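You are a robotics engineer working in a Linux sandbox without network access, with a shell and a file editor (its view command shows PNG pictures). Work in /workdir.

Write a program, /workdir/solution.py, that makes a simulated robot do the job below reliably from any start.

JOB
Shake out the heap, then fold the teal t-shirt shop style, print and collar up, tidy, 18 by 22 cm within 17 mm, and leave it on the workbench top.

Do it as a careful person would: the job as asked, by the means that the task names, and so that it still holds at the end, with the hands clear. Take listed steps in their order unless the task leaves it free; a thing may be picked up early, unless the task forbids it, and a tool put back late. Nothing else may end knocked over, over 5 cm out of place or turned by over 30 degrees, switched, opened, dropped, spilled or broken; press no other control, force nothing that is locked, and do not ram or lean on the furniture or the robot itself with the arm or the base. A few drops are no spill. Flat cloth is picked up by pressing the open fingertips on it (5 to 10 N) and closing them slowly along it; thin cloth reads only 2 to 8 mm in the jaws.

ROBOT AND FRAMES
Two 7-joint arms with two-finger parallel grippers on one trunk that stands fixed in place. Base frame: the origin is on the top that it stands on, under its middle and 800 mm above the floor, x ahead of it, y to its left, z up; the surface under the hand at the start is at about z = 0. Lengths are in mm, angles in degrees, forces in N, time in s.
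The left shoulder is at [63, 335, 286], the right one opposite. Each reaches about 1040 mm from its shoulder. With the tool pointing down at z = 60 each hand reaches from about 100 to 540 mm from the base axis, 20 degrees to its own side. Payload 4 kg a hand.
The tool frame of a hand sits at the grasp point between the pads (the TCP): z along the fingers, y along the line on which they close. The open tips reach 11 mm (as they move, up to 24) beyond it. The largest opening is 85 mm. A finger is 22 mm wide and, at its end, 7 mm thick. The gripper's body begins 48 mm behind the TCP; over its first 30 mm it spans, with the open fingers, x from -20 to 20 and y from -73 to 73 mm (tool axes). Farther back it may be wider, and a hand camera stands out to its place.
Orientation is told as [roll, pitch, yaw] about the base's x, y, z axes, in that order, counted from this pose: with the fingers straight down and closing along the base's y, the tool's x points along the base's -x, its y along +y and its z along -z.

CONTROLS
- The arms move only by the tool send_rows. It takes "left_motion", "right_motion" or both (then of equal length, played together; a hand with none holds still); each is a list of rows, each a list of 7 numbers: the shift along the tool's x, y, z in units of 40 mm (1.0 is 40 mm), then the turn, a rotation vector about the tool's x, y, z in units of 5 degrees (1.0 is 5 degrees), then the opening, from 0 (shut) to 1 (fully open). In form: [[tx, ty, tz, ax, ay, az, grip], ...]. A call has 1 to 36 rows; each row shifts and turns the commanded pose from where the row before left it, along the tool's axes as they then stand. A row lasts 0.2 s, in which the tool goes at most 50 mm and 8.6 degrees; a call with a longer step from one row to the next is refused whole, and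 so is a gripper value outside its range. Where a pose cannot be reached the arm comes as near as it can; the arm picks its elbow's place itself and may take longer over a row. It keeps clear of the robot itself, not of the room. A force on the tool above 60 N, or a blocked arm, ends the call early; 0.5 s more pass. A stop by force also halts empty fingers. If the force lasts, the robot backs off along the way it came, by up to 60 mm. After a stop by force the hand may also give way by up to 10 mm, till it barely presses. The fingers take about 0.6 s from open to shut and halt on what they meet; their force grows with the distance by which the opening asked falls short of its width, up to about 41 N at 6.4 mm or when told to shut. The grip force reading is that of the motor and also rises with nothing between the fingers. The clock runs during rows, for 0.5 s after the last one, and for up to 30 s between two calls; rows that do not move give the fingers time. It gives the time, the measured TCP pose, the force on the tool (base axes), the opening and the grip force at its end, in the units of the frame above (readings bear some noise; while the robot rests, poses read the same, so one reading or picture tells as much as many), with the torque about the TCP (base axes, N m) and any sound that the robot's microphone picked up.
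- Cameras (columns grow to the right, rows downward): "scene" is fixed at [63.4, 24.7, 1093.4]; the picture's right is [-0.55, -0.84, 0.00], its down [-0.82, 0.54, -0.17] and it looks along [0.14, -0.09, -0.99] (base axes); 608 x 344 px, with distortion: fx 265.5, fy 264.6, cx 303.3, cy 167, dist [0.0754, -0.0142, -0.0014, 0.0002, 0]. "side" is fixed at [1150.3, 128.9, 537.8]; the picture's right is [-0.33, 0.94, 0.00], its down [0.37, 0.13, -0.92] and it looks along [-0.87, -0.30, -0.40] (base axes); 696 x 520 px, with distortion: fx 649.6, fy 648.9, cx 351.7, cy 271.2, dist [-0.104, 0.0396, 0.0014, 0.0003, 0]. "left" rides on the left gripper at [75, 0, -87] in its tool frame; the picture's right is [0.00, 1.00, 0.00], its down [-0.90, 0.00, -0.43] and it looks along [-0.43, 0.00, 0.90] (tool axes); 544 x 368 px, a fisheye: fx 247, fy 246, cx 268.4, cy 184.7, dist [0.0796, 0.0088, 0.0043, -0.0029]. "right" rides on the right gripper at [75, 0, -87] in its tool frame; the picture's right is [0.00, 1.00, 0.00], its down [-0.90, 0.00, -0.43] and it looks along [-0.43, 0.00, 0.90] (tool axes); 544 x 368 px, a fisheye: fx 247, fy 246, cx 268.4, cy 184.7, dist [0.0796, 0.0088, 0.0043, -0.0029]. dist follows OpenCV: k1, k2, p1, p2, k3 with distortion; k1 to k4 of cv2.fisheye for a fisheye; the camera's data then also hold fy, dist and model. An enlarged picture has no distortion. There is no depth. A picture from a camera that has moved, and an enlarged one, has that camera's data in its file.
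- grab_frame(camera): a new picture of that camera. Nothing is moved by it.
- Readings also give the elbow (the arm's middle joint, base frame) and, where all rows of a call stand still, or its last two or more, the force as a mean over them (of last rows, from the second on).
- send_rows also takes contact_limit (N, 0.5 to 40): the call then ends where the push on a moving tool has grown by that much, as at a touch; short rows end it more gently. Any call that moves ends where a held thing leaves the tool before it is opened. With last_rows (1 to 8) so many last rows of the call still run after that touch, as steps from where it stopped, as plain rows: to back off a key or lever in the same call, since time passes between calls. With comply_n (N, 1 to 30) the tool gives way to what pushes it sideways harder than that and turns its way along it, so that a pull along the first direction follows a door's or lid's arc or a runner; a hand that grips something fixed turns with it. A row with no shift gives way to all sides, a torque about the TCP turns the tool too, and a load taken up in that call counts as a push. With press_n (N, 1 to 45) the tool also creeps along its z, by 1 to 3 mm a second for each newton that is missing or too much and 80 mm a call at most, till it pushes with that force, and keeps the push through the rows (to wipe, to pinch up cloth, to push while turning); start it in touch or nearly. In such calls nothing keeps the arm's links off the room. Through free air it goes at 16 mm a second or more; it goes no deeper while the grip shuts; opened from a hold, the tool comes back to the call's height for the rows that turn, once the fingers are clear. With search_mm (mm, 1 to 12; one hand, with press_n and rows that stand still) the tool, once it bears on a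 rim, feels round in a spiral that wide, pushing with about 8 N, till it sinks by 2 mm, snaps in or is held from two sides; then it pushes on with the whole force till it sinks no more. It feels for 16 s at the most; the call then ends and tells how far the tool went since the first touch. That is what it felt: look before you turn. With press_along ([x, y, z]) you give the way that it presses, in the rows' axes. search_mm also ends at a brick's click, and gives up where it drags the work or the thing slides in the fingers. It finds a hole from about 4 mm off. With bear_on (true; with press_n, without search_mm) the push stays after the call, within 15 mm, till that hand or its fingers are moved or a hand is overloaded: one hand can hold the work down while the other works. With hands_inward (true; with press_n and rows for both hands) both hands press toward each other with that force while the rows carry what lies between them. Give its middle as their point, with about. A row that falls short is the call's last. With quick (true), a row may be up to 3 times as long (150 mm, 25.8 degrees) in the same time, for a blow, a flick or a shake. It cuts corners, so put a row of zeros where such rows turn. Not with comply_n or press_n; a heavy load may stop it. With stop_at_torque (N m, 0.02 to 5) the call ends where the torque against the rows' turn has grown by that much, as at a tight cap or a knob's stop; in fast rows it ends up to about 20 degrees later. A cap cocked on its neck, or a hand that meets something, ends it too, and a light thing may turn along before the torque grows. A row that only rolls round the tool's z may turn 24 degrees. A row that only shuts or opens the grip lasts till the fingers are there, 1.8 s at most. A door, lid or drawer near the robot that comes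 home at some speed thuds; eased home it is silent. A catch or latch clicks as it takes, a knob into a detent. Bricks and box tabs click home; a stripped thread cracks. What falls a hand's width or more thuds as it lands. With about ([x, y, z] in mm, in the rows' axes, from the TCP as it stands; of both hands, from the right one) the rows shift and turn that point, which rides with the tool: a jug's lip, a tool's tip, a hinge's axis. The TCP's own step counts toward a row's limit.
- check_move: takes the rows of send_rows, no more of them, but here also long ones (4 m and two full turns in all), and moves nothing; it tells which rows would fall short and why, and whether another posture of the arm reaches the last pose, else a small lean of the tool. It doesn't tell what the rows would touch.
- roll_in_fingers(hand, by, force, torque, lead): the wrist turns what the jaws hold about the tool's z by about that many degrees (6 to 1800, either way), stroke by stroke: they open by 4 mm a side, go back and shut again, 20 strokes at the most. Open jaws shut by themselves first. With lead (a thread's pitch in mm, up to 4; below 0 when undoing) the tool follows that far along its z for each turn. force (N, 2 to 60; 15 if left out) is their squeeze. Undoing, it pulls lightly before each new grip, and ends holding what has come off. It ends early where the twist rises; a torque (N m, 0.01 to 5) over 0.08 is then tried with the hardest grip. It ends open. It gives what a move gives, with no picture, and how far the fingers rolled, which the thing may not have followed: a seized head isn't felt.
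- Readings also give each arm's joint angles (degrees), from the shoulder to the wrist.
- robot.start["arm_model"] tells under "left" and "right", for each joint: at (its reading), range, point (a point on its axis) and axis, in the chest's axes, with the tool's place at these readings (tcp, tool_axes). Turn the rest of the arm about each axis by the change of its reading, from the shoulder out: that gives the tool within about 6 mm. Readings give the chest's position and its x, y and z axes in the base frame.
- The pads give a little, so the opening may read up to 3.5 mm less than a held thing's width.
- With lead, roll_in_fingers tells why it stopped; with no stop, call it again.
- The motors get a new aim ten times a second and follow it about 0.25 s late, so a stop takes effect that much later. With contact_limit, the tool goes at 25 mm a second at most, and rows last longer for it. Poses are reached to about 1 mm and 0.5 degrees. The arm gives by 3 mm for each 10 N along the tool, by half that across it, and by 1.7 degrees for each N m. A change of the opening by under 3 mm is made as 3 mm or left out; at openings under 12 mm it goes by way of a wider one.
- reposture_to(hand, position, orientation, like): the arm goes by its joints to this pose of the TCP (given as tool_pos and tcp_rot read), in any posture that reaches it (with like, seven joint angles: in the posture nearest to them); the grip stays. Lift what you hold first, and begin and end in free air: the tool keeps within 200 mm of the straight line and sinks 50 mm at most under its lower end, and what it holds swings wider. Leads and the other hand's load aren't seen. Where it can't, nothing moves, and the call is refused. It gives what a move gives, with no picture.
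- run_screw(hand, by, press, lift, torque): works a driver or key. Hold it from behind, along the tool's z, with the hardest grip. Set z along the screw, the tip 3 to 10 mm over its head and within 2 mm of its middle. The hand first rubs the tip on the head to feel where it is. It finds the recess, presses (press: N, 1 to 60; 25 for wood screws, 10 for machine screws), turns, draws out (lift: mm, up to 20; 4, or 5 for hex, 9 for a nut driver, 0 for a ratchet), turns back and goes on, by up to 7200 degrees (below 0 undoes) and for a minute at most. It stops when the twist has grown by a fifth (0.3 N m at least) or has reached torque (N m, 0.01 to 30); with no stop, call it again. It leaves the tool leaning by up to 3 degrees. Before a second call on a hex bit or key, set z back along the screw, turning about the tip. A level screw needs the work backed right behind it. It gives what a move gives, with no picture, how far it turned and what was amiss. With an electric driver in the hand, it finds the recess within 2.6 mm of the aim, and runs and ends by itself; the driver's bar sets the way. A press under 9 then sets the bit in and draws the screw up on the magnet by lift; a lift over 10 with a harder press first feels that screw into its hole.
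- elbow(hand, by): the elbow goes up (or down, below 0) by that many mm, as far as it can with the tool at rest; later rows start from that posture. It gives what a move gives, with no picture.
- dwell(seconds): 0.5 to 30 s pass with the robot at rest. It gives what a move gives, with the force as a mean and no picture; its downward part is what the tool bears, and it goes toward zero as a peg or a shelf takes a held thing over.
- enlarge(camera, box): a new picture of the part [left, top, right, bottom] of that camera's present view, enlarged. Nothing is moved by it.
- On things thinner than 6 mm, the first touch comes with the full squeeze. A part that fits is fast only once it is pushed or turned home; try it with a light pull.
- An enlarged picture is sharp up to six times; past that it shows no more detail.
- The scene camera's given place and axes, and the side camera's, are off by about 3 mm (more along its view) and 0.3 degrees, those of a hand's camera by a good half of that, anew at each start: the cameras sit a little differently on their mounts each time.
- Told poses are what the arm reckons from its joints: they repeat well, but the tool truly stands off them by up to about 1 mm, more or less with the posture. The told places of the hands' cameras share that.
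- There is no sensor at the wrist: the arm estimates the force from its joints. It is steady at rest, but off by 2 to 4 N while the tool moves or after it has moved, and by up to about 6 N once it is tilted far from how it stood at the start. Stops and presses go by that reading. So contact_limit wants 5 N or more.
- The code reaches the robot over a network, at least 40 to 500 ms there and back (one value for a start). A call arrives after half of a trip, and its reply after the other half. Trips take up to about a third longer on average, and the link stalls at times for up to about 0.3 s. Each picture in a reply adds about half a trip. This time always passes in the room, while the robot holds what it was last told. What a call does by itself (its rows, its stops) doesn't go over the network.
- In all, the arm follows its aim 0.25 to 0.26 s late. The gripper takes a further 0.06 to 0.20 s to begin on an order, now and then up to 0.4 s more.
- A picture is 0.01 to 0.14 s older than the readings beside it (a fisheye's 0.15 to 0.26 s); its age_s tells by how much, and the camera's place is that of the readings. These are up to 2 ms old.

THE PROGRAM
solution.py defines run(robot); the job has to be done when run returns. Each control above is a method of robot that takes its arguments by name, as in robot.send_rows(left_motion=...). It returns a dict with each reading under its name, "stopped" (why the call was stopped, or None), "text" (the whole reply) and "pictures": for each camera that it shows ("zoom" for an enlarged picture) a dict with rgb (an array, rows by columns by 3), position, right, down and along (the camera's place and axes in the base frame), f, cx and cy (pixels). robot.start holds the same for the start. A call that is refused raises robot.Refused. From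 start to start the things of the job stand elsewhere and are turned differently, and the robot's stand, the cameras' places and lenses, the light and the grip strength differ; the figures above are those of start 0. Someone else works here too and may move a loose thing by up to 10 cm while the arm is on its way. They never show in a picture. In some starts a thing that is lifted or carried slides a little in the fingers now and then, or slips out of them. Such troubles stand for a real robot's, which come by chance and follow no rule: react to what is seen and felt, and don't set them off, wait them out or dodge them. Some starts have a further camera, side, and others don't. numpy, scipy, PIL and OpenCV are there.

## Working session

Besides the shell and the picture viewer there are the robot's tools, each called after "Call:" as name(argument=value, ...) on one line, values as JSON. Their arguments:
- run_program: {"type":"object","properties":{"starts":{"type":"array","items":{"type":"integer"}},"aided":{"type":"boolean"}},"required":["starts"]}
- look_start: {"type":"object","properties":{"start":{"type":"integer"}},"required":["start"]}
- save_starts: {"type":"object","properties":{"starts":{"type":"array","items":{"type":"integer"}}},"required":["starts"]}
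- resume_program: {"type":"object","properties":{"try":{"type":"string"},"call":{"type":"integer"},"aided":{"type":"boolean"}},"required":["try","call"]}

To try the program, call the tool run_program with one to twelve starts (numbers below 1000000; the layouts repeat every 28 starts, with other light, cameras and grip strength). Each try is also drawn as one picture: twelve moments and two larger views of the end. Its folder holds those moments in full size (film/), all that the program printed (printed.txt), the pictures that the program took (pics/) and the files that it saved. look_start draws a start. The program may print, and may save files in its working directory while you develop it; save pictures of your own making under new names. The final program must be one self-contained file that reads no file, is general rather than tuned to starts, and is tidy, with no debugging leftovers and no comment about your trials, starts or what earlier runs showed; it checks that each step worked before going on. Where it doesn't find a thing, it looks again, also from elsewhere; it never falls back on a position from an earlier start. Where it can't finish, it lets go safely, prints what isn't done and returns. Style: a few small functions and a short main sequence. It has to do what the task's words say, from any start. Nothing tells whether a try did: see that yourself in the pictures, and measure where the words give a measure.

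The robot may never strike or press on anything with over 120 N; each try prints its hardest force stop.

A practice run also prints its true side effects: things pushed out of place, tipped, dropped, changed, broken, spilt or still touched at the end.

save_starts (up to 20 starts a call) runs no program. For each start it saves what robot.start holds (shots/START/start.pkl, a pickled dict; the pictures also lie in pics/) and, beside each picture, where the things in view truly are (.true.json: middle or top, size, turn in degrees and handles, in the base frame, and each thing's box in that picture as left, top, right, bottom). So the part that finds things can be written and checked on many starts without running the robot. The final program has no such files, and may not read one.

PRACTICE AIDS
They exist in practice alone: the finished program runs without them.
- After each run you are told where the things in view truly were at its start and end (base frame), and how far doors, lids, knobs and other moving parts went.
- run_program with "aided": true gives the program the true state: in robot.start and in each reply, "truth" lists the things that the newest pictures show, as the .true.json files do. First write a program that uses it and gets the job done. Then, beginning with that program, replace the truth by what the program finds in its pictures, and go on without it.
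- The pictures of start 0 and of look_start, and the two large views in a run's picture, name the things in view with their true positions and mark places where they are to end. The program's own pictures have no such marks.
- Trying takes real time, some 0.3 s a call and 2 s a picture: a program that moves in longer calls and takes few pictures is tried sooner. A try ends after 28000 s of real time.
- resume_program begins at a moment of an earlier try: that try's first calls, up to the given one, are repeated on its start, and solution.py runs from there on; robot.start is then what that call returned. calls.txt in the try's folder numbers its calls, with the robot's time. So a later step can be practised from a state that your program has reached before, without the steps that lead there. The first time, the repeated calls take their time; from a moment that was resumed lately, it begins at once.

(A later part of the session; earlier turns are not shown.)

Call:
run_program(starts=[0,3,5,12,13,4,7,10,11,2,16,6], aided=true)

```text
start 0: the program ran to its end; ended at 460 s after 145 calls; force stops 0; side effects: tee on the floor; picture: runs/010_start0/film.png
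truly, at the start (base frame, mm): workbench top top [11.0, -46.0, 0.0], turned 135.0 degrees; teal t-shirt middle [549.0, -244.0, 32.0], its own corners (two of the hem, then the upper outer ends) [[594.0, -179.0, 1.0], [555.0, -241.0, 1.0], [440.0, -222.0, 1.0], [643.0, -248.0, 1.0]], the middle of its top edge [479.0, -296.0, 5.0], 21% lying open; test block middle [527.0, -520.0, 34.0], turned 123.0 degrees; short bolt middle [425.0, -623.0, 70.0], turned 143.0 degrees; bench scale tare button middle [646.0, -588.0, 19.0], slid to -0.0 (shut 0.0, open 2.0); test block middle [435.0, -640.0, 34.0], turned 143.0 degrees; bench scale middle [624.0, -688.0, 9.0], turned 135.0 degrees
truly, at the end (base frame, mm): workbench top top [11.0, -46.0, 0.0], turned 135.0 degrees; teal t-shirt middle [675.0, -149.0, -786.0], its own corners (two of the hem, then the upper outer ends) [[565.0, -71.0, -788.0], [524.0, -226.0, -798.0], [616.0, -290.0, -765.0], [821.0, 49.0, -793.0]], the middle of its top edge [788.0, -107.0, -784.0], 40% lying open
truly, parts that move: bench scale tare button slides from 0 (shut) to 2 (open) mm: -0 at the start, -0 to -0 on the way, -0 at the end; sash bolt slides from 0 (shut) to 22 (open) mm: -0 at the start, -0 to -0 on the way, -0 at the end; sash lever turns from 0 (shut) to 80 (open) degrees: -0 at the start, -0 to -0 on the way, -0 at the end; gauge slider slides from 0 (shut) to 130 (open) mm: 0 at the start, 0 to 0 on the way, 0 at the end; vise release button slides from 0 (shut) to 6 (open) mm: -0 at the start, -0 to -0 on the way, -0 at the end; vise jaw slides from 0 (shut) to 97 (open) mm: 61.6 at the start, 61.6 to 61.6 on the way, 61.6 at the end; vise handle turns from 0 (shut) to 360 (open) degrees: 0 at the start, 0 to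 0 on the way, 0 at the end
variant 0 45 0 26 32 0
Starting a step over: a hand fell short of its aim
Starting a step over: a hand fell short of its aim
Starting a step over: a hand fell short of its aim
Not done: the shirt is not to be seen

start 3: the program ran to its end; ended at 367 s after 120 calls; force stops 0; side effects: none; picture: runs/010_start3/film.png
truly, at the start (base frame, mm): workbench top top [11.0, -46.0, 0.0], turned 135.0 degrees; teal t-shirt middle [582.0, -325.0, 32.0], its own corners (two of the hem, then the upper outer ends) [[654.0, -291.0, 1.0], [589.0, -326.0, 1.0], [499.0, -252.0, 1.0], [662.0, -376.0, 1.0]], the middle of its top edge [495.0, -335.0, 5.0], 21% lying open; test block middle [527.0, -520.0, 34.0], turned 123.0 degrees; short bolt middle [425.0, -623.0, 70.0], turned 143.0 degrees; bench scale tare button middle [646.0, -588.0, 19.0], slid to -0.0 (shut 0.0, open 2.0); test block middle [435.0, -640.0, 34.0], turned 143.0 degrees; bench scale middle [624.0, -688.0, 9.0], turned 135.0 degrees
truly, at the end (base frame, mm): workbench top top [11.0, -46.0, 0.0], turned 135.0 degrees; teal t-shirt middle [271.0, -276.0, 9.0], its own corners (two of the hem, then the upper outer ends) [[248.0, -239.0, 5.0], [110.0, -93.0, 2.0], [344.0, -86.0, 1.0], [332.0, -520.0, 17.0]], the middle of its top edge [433.0, -314.0, 4.0], 59% lying open; short bolt middle [425.0, -623.0, 70.0], turned 143.0 degrees; sash bolt middle [192.0, -790.0, 236.0], slid to -0.0 (shut 0.0, open 22.0)
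truly, parts that move: bench scale tare button slides from 0 (shut) to 2 (open) mm: -0 at the start, -0 to -0 on the way, -0 at the end; vise release button slides from 0 (shut) to 6 (open) mm: -0 at the start, -0 to -0 on the way, -0 at the end; vise jaw slides from 0 (shut) to 97 (open) mm: 61.6 at the start, 61.6 to 61.6 on the way, 61.6 at the end; vise handle turns from 0 (shut) to 360 (open) degrees: 0 at the start, 0 to 0 on the way, 0 at the end; sash lever turns from 0 (shut) to 80 (open) degrees: -0 at the start, -0 to -0 on the way, -0 at the end; sash bolt slides from 0 (shut) to 22 (open) mm: -0 at the start, -0 to -0 on the way, -0 at the end; gauge slider slides from 0 (shut) to 130 (open) mm: 0 at the start, 0 to 0 on the way, 0 at the end
variant 3 60 0 22 26 0
Starting a step over: stopped in row 12 (left hand): the arm was blocked (arm near the other arm); the
Not done: the shirt does not lie flat

start 5: the program ran to its end; ended at 455 s after 144 calls; force stops 0; side effects: none; picture: runs/010_start5/film.png
truly, at the start (base frame, mm): workbench top top [11.0, -46.0, 0.0], turned 135.0 degrees; teal t-shirt middle [586.0, -296.0, 32.0], its own corners (two of the hem, then the upper outer ends) [[633.0, -232.0, 1.0], [593.0, -293.0, 1.0], [478.0, -271.0, 1.0], [680.0, -303.0, 1.0]], the middle of its top edge [514.0, -346.0, 5.0], 21% lying open; test block middle [527.0, -520.0, 34.0], turned 123.0 degrees; short bolt middle [425.0, -623.0, 70.0], turned 143.0 degrees; test block middle [435.0, -640.0, 34.0], turned 143.0 degrees; bench scale tare button middle [646.0, -588.0, 19.0], slid to -0.0 (shut 0.0, open 2.0); bench scale middle [624.0, -688.0, 9.0], turned 135.0 degrees; sash bolt middle [192.0, -790.0, 236.0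], slid to -0.0 (shut 0.0, open 22.0)
truly, at the end (base frame, mm): workbench top top [11.0, -46.0, 0.0], turned 135.0 degrees; teal t-shirt middle [351.0, -323.0, 18.0], its own corners (two of the hem, then the upper outer ends) [[404.0, -439.0, 19.0], [243.0, -427.0, 6.0], [263.0, -334.0, 18.0], [371.0, -317.0, 24.0]], the middle of its top edge [428.0, -346.0, 21.0], 31% lying open; test block middle [527.0, -520.0, 34.0], turned 123.0 degrees; short bolt middle [425.0, -623.0, 70.0], turned 143.0 degrees; long bolt middle [-93.0, -338.0, 89.0], turned 135.0 degrees; test block middle [-86.0, -356.0, 43.0], turned 135.0 degrees; test block middle [435.0, -640.0, 34.0], turned 143.0 degrees; vise jaw middle [-119.0, -325.0, 33.0], slid to 61.6 (shut 0.0, open 97.0); bench scale tare button middle [646.0, -588.0, 19.0], slid to -0.0 (shut 0.0, open 2.0); sash lever middle [213.0, -806.0, 117.0], turned to -0.0 degrees (shut 0.0, open 80.0); vise release button middle [-133.0, -242.0, 48.0], slid to -0.0 (shut 0.0, open 6.0)
truly, parts that move: bench scale tare button slides from 0 (shut) to 2 (open) mm: -0 at the start, -0 to -0 on the way, -0 at the end; sash bolt slides from 0 (shut) to 22 (open) mm: -0 at the start, -0 to -0 on the way, -0 at the end; vise release button slides from 0 (shut) to 6 (open) mm: -0 at the start, -0 to -0 on the way, -0 at the end; vise jaw slides from 0 (shut) to 97 (open) mm: 61.6 at the start, 61.6 to 61.6 on the way, 61.6 at the end; vise handle turns from 0 (shut) to 360 (open) degrees: 0 at the start, 0 to 0 on the way, 0 at the end; sash lever turns from 0 (shut) to 80 (open) degrees: -0 at the start, -0 to -0 on the way, -0 at the end; gauge slider slides from 0 (shut) to 130 (open) mm: 0 at the start, 0 to 0 on the way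, 0 at the end
variant 5 0 1 30 32 0
Not done: stopped in row 30 (right hand): the arm was blocked (upper arm on something outs

start 12: the program ran to its end; ended at 340 s after 110 calls; force stops 0; side effects: none; picture: runs/010_start12/film.png
truly, at the start (base frame, mm): workbench top top [11.0, -46.0, 0.0], turned 135.0 degrees; teal t-shirt middle [614.0, -310.0, 32.0], its own corners (two of the hem, then the upper outer ends) [[669.0, -253.0, 1.0], [621.0, -308.0, 1.0], [511.0, -270.0, 1.0], [706.0, -330.0, 1.0]], the middle of its top edge [536.0, -350.0, 5.0], 21% lying open; test block middle [527.0, -520.0, 34.0], turned 123.0 degrees; short bolt middle [425.0, -623.0, 70.0], turned 143.0 degrees; test block middle [435.0, -640.0, 34.0], turned 143.0 degrees; bench scale tare button middle [646.0, -588.0, 19.0], slid to -0.0 (shut 0.0, open 2.0); bench scale middle [624.0, -688.0, 9.0], turned 135.0 degrees
truly, at the end (base frame, mm): workbench top top [11.0, -46.0, 0.0], turned 135.0 degrees; teal t-shirt middle [289.0, -140.0, 16.0], its own corners (two of the hem, then the upper outer ends) [[218.0, -94.0, 8.0], [283.0, -56.0, 10.0], [328.0, -116.0, 15.0], [243.0, -101.0, 5.0]], the middle of its top edge [291.0, -95.0, 50.0], 23% lying open
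truly, parts that move: bench scale tare button slides from 0 (shut) to 2 (open) mm: -0 at the start, -0 to -0 on the way, -0 at the end; vise release button slides from 0 (shut) to 6 (open) mm: -0 at the start, -0 to -0 on the way, -0 at the end; vise jaw slides from 0 (shut) to 97 (open) mm: 61.6 at the start, 61.6 to 61.6 on the way, 61.6 at the end; sash lever turns from 0 (shut) to 80 (open) degrees: -0 at the start, -0 to -0 on the way, -0 at the end; vise handle turns from 0 (shut) to 360 (open) degrees: 0 at the start, 0 to 0 on the way, 0 at the end; sash bolt slides from 0 (shut) to 22 (open) mm: -0 at the start, -0 to -0 on the way, -0 at the end; gauge slider slides from 0 (shut) to 130 (open) mm: 0 at the start, 0 to 0 on the way, 0 at the end
variant 12 30 0 26 32 1
size [188. 186.] fill 0.92

start 13: the program ran to its end; ended at 396 s after 129 calls; force stops 0; side effects: none; picture: runs/010_start13/film.png
truly, at the start (base frame, mm): workbench top top [11.0, -46.0, 0.0], turned 135.0 degrees; teal t-shirt middle [580.0, -326.0, 32.0], its own corners (two of the hem, then the upper outer ends) [[645.0, -279.0, 1.0], [588.0, -325.0, 1.0], [486.0, -269.0, 1.0], [668.0, -361.0, 1.0]], the middle of its top edge [497.0, -351.0, 5.0], 20% lying open; test block middle [527.0, -520.0, 34.0], turned 123.0 degrees; short bolt middle [425.0, -623.0, 70.0], turned 143.0 degrees; test block middle [435.0, -640.0, 34.0], turned 143.0 degrees; bench scale tare button middle [646.0, -588.0, 19.0], slid to -0.0 (shut 0.0, open 2.0); bench scale middle [624.0, -688.0, 9.0], turned 135.0 degrees
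truly, at the end (base frame, mm): workbench top top [11.0, -46.0, 0.0], turned 135.0 degrees; teal t-shirt middle [352.0, -248.0, 5.0], its own corners (two of the hem, then the upper outer ends) [[217.0, -401.0, 2.0], [135.0, -235.0, 6.0], [351.0, -9.0, 14.0], [541.0, -435.0, 8.0]], the middle of its top edge [531.0, -174.0, 2.0], 91% lying open; short bolt middle [425.0, -623.0, 70.0], turned 143.0 degrees; sash bolt middle [192.0, -790.0, 236.0], slid to -0.0 (shut 0.0, open 22.0); test block middle [527.0, -520.0, 34.0], turned 123.0 degrees
truly, parts that move: bench scale tare button slides from 0 (shut) to 2 (open) mm: -0 at the start, -0 to -0 on the way, -0 at the end; vise release button slides from 0 (shut) to 6 (open) mm: -0 at the start, -0 to -0 on the way, -0 at the end; vise jaw slides from 0 (shut) to 97 (open) mm: 61.6 at the start, 61.6 to 61.6 on the way, 61.6 at the end; sash lever turns from 0 (shut) to 80 (open) degrees: -0 at the start, -0 to -0 on the way, -0 at the end; vise handle turns from 0 (shut) to 360 (open) degrees: 0 at the start, 0 to 0 on the way, 0 at the end; sash bolt slides from 0 (shut) to 22 (open) mm: -0 at the start, -0 to -0 on the way, -0 at the end; gauge slider slides from 0 (shut) to 130 (open) mm: 0 at the start, 0 to 0 on the way, 0 at the end
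variant 13 45 0 26 38 0
Not done: the shirt does not lie flat

start 4: the program ran to its end; ended at 412 s after 133 calls; force stops 0; side effects: none; picture: runs/010_start4/film.png
truly, at the start (base frame, mm): workbench top top [-60.0, 25.0, 0.0], turned 135.0 degrees; teal t-shirt middle [496.0, -242.0, 32.0], its own corners (two of the hem, then the upper outer ends) [[540.0, -176.0, 1.0], [502.0, -239.0, 1.0], [387.0, -222.0, 1.0], [590.0, -244.0, 1.0]], the middle of its top edge [427.0, -296.0, 5.0], 20% lying open; test block middle [456.0, -449.0, 34.0], turned 123.0 degrees; short bolt middle [355.0, -553.0, 70.0], turned 143.0 degrees; bench scale tare button middle [576.0, -518.0, 19.0], slid to -0.0 (shut 0.0, open 2.0); test block middle [364.0, -569.0, 34.0], turned 143.0 degrees; bench scale middle [554.0, -617.0, 9.0], turned 135.0 degrees
truly, at the end (base frame, mm): workbench top top [-60.0, 25.0, 0.0], turned 135.0 degrees; teal t-shirt middle [261.0, -106.0, 11.0], its own corners (two of the hem, then the upper outer ends) [[286.0, -317.0, 2.0], [415.0, -73.0, 2.0], [354.0, 17.0, 20.0], [87.0, -170.0, 1.0]], the middle of its top edge [301.0, -175.0, 10.0], 49% lying open; short bolt middle [355.0, -553.0, 70.0], turned 143.0 degrees; sash bolt middle [121.0, -719.0, 236.0], slid to -0.0 (shut 0.0, open 22.0); test block middle [456.0, -449.0, 34.0], turned 123.0 degrees; test block middle [364.0, -569.0, 34.0], turned 143.0 degrees
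truly, parts that move: bench scale tare button slides from 0 (shut) to 2 (open) mm: -0 at the start, -0 to -0 on the way, -0 at the end; sash bolt slides from 0 (shut) to 22 (open) mm: -0 at the start, -0 to -0 on the way, -0 at the end; gauge slider slides from 0 (shut) to 130 (open) mm: 0 at the start, 0 to 0 on the way, 0 at the end; sash lever turns from 0 (shut) to 80 (open) degrees: -0 at the start, -0 to -0 on the way, -0 at the end; vise release button slides from 0 (shut) to 6 (open) mm: -0 at the start, -0 to -0 on the way, -0 at the end; vise jaw slides from 0 (shut) to 97 (open) mm: 61.6 at the start, 61.6 to 61.6 on the way, 61.6 at the end; vise handle turns from 0 (shut) to 360 (open) degrees: 0 at the start, 0 to 0 on the way, 0 at the end
variant 4 45 0 22 32 0
Not done: the shirt does not lie flat

start 7: the program ran to its end; ended at 362 s after 109 calls; force stops 0; side effects: none; picture: runs/010_start7/film.png
truly, at the start (base frame, mm): workbench top top [-60.0, 25.0, 0.0], turned 135.0 degrees; teal t-shirt middle [511.0, -254.0, 32.0], its own corners (two of the hem, then the upper outer ends) [[557.0, -189.0, 1.0], [518.0, -250.0, 1.0], [403.0, -230.0, 1.0], [605.0, -259.0, 1.0]], the middle of its top edge [440.0, -304.0, 5.0], 21% lying open; test block middle [456.0, -449.0, 34.0], turned 123.0 degrees; short bolt middle [355.0, -553.0, 70.0], turned 143.0 degrees; bench scale tare button middle [576.0, -518.0, 19.0], slid to -0.0 (shut 0.0, open 2.0); test block middle [364.0, -569.0, 34.0], turned 143.0 degrees; bench scale middle [554.0, -617.0, 9.0], turned 135.0 degrees
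truly, at the end (base frame, mm): workbench top top [-60.0, 25.0, 0.0], turned 135.0 degrees; teal t-shirt middle [264.0, -221.0, 5.0], its own corners (two of the hem, then the upper outer ends) [[9.0, -216.0, 11.0], [185.0, -82.0, 2.0], [479.0, -95.0, 10.0], [223.0, -446.0, 23.0]], the middle of its top edge [413.0, -342.0, 3.0], 87% lying open
truly, parts that move: bench scale tare button slides from 0 (shut) to 2 (open) mm: -0 at the start, -0 to -0 on the way, -0 at the end; sash bolt slides from 0 (shut) to 22 (open) mm: -0 at the start, -0 to -0 on the way, -0 at the end; gauge slider slides from 0 (shut) to 130 (open) mm: 0 at the start, 0 to 0 on the way, 0 at the end; sash lever turns from 0 (shut) to 80 (open) degrees: -0 at the start, -0 to -0 on the way, -0 at the end; vise release button slides from 0 (shut) to 6 (open) mm: -0 at the start, -0 to -0 on the way, -0 at the end; vise jaw slides from 0 (shut) to 97 (open) mm: 61.6 at the start, 61.6 to 61.6 on the way, 61.6 at the end; vise handle turns from 0 (shut) to 360 (open) degrees: 0 at the start, 0 to 0 on the way, 0 at the end
variant 7 0 0 26 32 0
Not done: the shirt does not lie flat

start 10: the program ran to its end; ended at 426 s after 143 calls; force stops 0; side effects: none; picture: runs/010_start10/film.png
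truly, at the start (base frame, mm): workbench top top [-60.0, 25.0, 0.0], turned 135.0 degrees; teal t-shirt middle [481.0, -174.0, 32.0], its own corners (two of the hem, then the upper outer ends) [[521.0, -105.0, 1.0], [487.0, -170.0, 1.0], [371.0, -160.0, 1.0], [575.0, -170.0, 1.0]], the middle of its top edge [415.0, -231.0, 5.0], 21% lying open; test block middle [456.0, -449.0, 34.0], turned 123.0 degrees; short bolt middle [355.0, -553.0, 70.0], turned 143.0 degrees; bench scale tare button middle [576.0, -518.0, 19.0], slid to -0.0 (shut 0.0, open 2.0); test block middle [364.0, -569.0, 34.0], turned 143.0 degrees; bench scale middle [554.0, -617.0, 9.0], turned 135.0 degrees
truly, at the end (base frame, mm): workbench top top [-60.0, 25.0, 0.0], turned 135.0 degrees; teal t-shirt middle [273.0, -218.0, 4.0], its own corners (two of the hem, then the upper outer ends) [[20.0, -221.0, 20.0], [163.0, -19.0, 2.0], [502.0, -82.0, 8.0], [220.0, -460.0, 8.0]], the middle of its top edge [430.0, -324.0, 2.0], 91% lying open
truly, parts that move: bench scale tare button slides from 0 (shut) to 2 (open) mm: -0 at the start, -0 to -0 on the way, -0 at the end; sash bolt slides from 0 (shut) to 22 (open) mm: -0 at the start, -0 to -0 on the way, -0 at the end; gauge slider slides from 0 (shut) to 130 (open) mm: 0 at the start, 0 to 0 on the way, 0 at the end; sash lever turns from 0 (shut) to 80 (open) degrees: -0 at the start, -0 to -0 on the way, -0 at the end; vise release button slides from 0 (shut) to 6 (open) mm: -0 at the start, -0 to -0 on the way, -0 at the end; vise jaw slides from 0 (shut) to 97 (open) mm: 61.6 at the start, 61.6 to 61.6 on the way, 61.6 at the end; vise handle turns from 0 (shut) to 360 (open) degrees: 0 at the start, 0 to 0 on the way, 0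 at the end
variant 10 45 1 26 26 0
Not done: the shirt does not lie flat

start 11: the program ran to its end; ended at 450 s after 149 calls; force stops 0; side effects: none; picture: runs/010_start11/film.png
truly, at the start (base frame, mm): workbench top top [-60.0, 25.0, 0.0], turned 135.0 degrees; teal t-shirt middle [519.0, -224.0, 32.0], its own corners (two of the hem, then the upper outer ends) [[582.0, -175.0, 1.0], [527.0, -223.0, 1.0], [422.0, -171.0, 1.0], [608.0, -256.0, 1.0]], the middle of its top edge [437.0, -253.0, 5.0], 21% lying open; test block middle [456.0, -449.0, 34.0], turned 123.0 degrees; bench scale tare button middle [576.0, -518.0, 19.0], slid to -0.0 (shut 0.0, open 2.0); short bolt middle [355.0, -553.0, 70.0], turned 143.0 degrees; test block middle [364.0, -569.0, 34.0], turned 143.0 degrees; bench scale middle [554.0, -617.0, 9.0], turned 135.0 degrees
truly, at the end (base frame, mm): workbench top top [-60.0, 25.0, 0.0], turned 135.0 degrees; teal t-shirt middle [207.0, -254.0, 14.0], its own corners (two of the hem, then the upper outer ends) [[158.0, -344.0, 10.0], [131.0, -243.0, 9.0], [191.0, -280.0, 11.0], [164.0, -214.0, 14.0]], the middle of its top edge [106.0, -312.0, 2.0], 28% lying open
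truly, parts that move: bench scale tare button slides from 0 (shut) to 2 (open) mm: -0 at the start, -0 to -0 on the way, -0 at the end; sash bolt slides from 0 (shut) to 22 (open) mm: -0 at the start, -0 to -0 on the way, -0 at the end; gauge slider slides from 0 (shut) to 130 (open) mm: 0 at the start, 0 to 0 on the way, 0 at the end; sash lever turns from 0 (shut) to 80 (open) degrees: -0 at the start, -0 to -0 on the way, -0 at the end; vise release button slides from 0 (shut) to 6 (open) mm: -0 at the start, -0 to -0 on the way, -0 at the end; vise jaw slides from 0 (shut) to 97 (open) mm: 61.6 at the start, 61.6 to 61.6 on the way, 61.6 at the end; vise handle turns from 0 (shut) to 360 (open) degrees: 0 at the start, 0 to 0 on the way, 0 at the end
variant 11 45 0 26 26 0
size [187. 222.] fill 0.82

start 2: the program ran to its end; ended at 377 s after 110 calls; force stops 0; side effects: none; picture: runs/010_start2/film.png
truly, at the start (base frame, mm): workbench top top [378.0, 414.0, 0.0], turned 45.0 degrees; teal t-shirt middle [123.0, -67.0, 32.0], its own corners (two of the hem, then the upper outer ends) [[180.0, -122.0, 1.0], [125.0, -74.0, 1.0], [162.0, 36.0, 1.0], [104.0, -160.0, 1.0]], the middle of its top edge [83.0, 10.0, 5.0], 21% lying open; parts bin middle [339.0, 596.0, 38.0], turned 43.0 degrees; vise release button middle [182.0, 557.0, 48.0], slid to -0.0 (shut 0.0, open 6.0)
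truly, at the end (base frame, mm): workbench top top [378.0, 414.0, 0.0], turned 45.0 degrees; teal t-shirt middle [382.0, 225.0, 5.0], its own corners (two of the hem, then the upper outer ends) [[256.0, 393.0, 3.0], [445.0, 467.0, 2.0], [605.0, 183.0, 9.0], [167.0, 68.0, 7.0]], the middle of its top edge [430.0, 39.0, 2.0], 90% lying open
truly, parts that move: vise release button slides from 0 (shut) to 6 (open) mm: -0 at the start, -0 to -0 on the way, -0 at the end; bench scale tare button slides from 0 (shut) to 2 (open) mm: -0 at the start, -0 to -0 on the way, -0 at the end; vise jaw slides from 0 (shut) to 97 (open) mm: 61.6 at the start, 61.6 to 61.6 on the way, 61.6 at the end; vise handle turns from 0 (shut) to 360 (open) degrees: 0 at the start, 0 to 0 on the way, 0 at the end; sash bolt slides from 0 (shut) to 22 (open) mm: -0 at the start, -0 to -0 on the way, -0 at the end; sash lever turns from 0 (shut) to 80 (open) degrees: -0 at the start, -0 to -0 on the way, -0 at the end
variant 2 60 0 30 32 0
Not done: the shirt does not lie flat

start 16: the program ran to its end; ended at 373 s after 109 calls; force stops 0; side effects: none; picture: runs/010_start16/film.png
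truly, at the start (base frame, mm): workbench top top [187.0, 11.0, 0.0], turned -135.0 degrees; teal t-shirt middle [368.0, 545.0, 32.0], its own corners (two of the hem, then the upper outer ends) [[307.0, 596.0, 1.0], [365.0, 552.0, 1.0], [336.0, 439.0, 1.0], [380.0, 639.0, 1.0]], the middle of its top edge [413.0, 471.0, 5.0], 21% lying open; long bolt middle [480.0, -93.0, 89.0], turned -135.0 degrees; vise release button middle [384.0, -133.0, 48.0], slid to -0.0 (shut 0.0, open 6.0); test block middle [498.0, -86.0, 43.0], turned -135.0 degrees; vise jaw middle [467.0, -119.0, 33.0], slid to 61.6 (shut 0.0, open 97.0); parts bin middle [227.0, -172.0, 38.0], turned -137.0 degrees; vise handle middle [338.0, -247.0, 47.0], turned to 0.0 degrees (shut 0.0, open 360.0); test block middle [661.0, 527.0, 34.0], turned -147.0 degrees; bench scale tare button middle [730.0, 646.0, 19.0], slid to -0.0 (shut 0.0, open 2.0); short bolt middle [765.0, 426.0, 70.0], turned -127.0 degrees
truly, at the end (base frame, mm): workbench top top [187.0, 11.0, 0.0], turned -135.0 degrees; teal t-shirt middle [377.0, 372.0, 7.0], its own corners (two of the hem, then the upper outer ends) [[214.0, 523.0, 2.0], [438.0, 587.0, 2.0], [620.0, 379.0, 9.0], [237.0, 167.0, 6.0]], the middle of its top edge [445.0, 231.0, 9.0], 79% lying open
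truly, parts that move: vise release button slides from 0 (shut) to 6 (open) mm: -0 at the start, -0 to -0 on the way, -0 at the end; vise jaw slides from 0 (shut) to 97 (open) mm: 61.6 at the start, 61.6 to 61.6 on the way, 61.6 at the end; vise handle turns from 0 (shut) to 360 (open) degrees: 0 at the start, 0 to 0 on the way, 0 at the end; bench scale tare button slides from 0 (shut) to 2 (open) mm: -0 at the start, -0 to -0 on the way, -0 at the end; sash bolt slides from 0 (shut) to 22 (open) mm: -0 at the start, -0 to -0 on the way, -0 at the end; sash lever turns from 0 (shut) to 80 (open) degrees: -0 at the start, -0 to -0 on the way, -0 at the end; gauge slider slides from 0 (shut) to 130 (open) mm: 0 at the start, 0 to 0 on the way, 0 at the end
variant 16 30 0 26 32 0
Not done: the shirt does not lie flat

start 6: the program ran to its end; ended at 392 s after 110 calls; force stops 0; side effects: none; picture: runs/010_start6/film.png
truly, at the start (base frame, mm): workbench top top [275.0, 240.0, 0.0], turned -90.0 degrees; teal t-shirt middle [77.0, 850.0, 32.0], its own corners (two of the hem, then the upper outer ends) [[-2.0, 856.0, 1.0], [71.0, 854.0, 1.0], [113.0, 745.0, 1.0], [34.0, 934.0, 1.0]], the middle of its top edge [157.0, 815.0, 5.0], 21% lying open; parts bin middle [432.0, 139.0, 38.0], turned -92.0 degrees; long bolt middle [555.0, 374.0, 89.0], turned -90.0 degrees; test block middle [563.0, 391.0, 43.0], turned -90.0 degrees; vise handle middle [564.0, 164.0, 47.0], turned to 0.0 degrees (shut 0.0, open 360.0); vise jaw middle [564.0, 346.0, 33.0], slid to 61.6 (shut 0.0, open 97.0); vise release button middle [516.0, 277.0, 48.0], slid to -0.0 (shut 0.0, open 6.0); sash bolt middle [673.0, 894.0, 236.0], slid to -0.0 (shut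 0.0, open 22.0); parts bin middle [364.0, -340.0, 38.0], turned -90.0 degrees; short bolt middle [390.0, 942.0, 70.0], turned -82.0 degrees; medium bolt middle [352.0, -326.0, 8.0], turned -8.0 degrees
truly, at the end (base frame, mm): workbench top top [275.0, 240.0, 0.0], turned -90.0 degrees; teal t-shirt middle [226.0, 441.0, 12.0], its own corners (two of the hem, then the upper outer ends) [[68.0, 568.0, 10.0], [175.0, 603.0, 2.0], [249.0, 412.0, 1.0], [282.0, 458.0, 18.0]], the middle of its top edge [314.0, 257.0, 2.0], 45% lying open; long bolt middle [555.0, 374.0, 89.0], turned -90.0 degrees
truly, parts that move: vise handle turns from 0 (shut) to 360 (open) degrees: 0 at the start, 0 to 0 on the way, 0 at the end; vise jaw slides from 0 (shut) to 97 (open) mm: 61.6 at the start, 61.6 to 61.6 on the way, 61.6 at the end; vise release button slides from 0 (shut) to 6 (open) mm: -0 at the start, -0 to -0 on the way, -0 at the end; sash bolt slides from 0 (shut) to 22 (open) mm: -0 at the start, -0 to -0 on the way, -0 at the end; bench scale tare button slides from 0 (shut) to 2 (open) mm: -0 at the start, -0 to -0 on the way, -0 at the end; sash lever turns from 0 (shut) to 80 (open) degrees: -0 at the start, -0 to -0 on the way, -0 at the end
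variant 6 45 0 26 32 0
Starting a step over: a hand fell short of its aim
Starting a step over: stopped in row 25 (right hand): the held thing left the tool; the commanded pose
Not done: the shirt does not lie flat
```

```bash
cd /workdir; wc -l dev/*.py | tail -80; ls runs | tail -30
```

```text
   272 dev/act.py
    63 dev/base.py
    16 dev/close.py
    15 dev/e1.py
    47 dev/e2.py
    85 dev/e3.py
    12 dev/last.py
    63 dev/log.py
    15 dev/m0.py
    11 dev/m1.py
    96 dev/main.py
   108 dev/mock.py
    13 dev/mont.py
   265 dev/motion.py
   156 dev/motion_old.py
    73 dev/paths.py
   226 dev/plan.py
   120 dev/shirt.py
    16 dev/short.py
    26 dev/sights.py
     5 dev/sub.py
    22 dev/t1.py
     9 dev/t10.py
    27 dev/t11.py
    12 dev/t12.py
    19 dev/t13.py
    11 dev/t14.py
    45 dev/t15.py
    11 dev/t16.py
    18 dev/t2.py
    23 dev/t3.py
    18 dev/t4.py
    24 dev/t5.py
    22 dev/t6.py
    28 dev/t7.py
    27 dev/t8.py
    23 dev/t9.py
    13 dev/tools.py
   152 dev/vision.py
     1 dev/x0.py
    17 dev/x1.py
    78 dev/x2.py
    10 dev/x3.py
     3 dev/x4.py
    10 dev/x5.py
    18 dev/x6.py
  2344 total
008_start3
008_start4
008_start5
008_start6
008_start7
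008_start9
009_start0
009_start10
009_start11
009_start12
009_start16
009_start2
009_start3
009_start4
009_start5
009_start6
009_start7
009_start9
010_start0
010_start10
010_start11
010_start12
010_start13
010_start16
010_start2
010_start3
010_start4
010_start5
010_start6
010_start7
```

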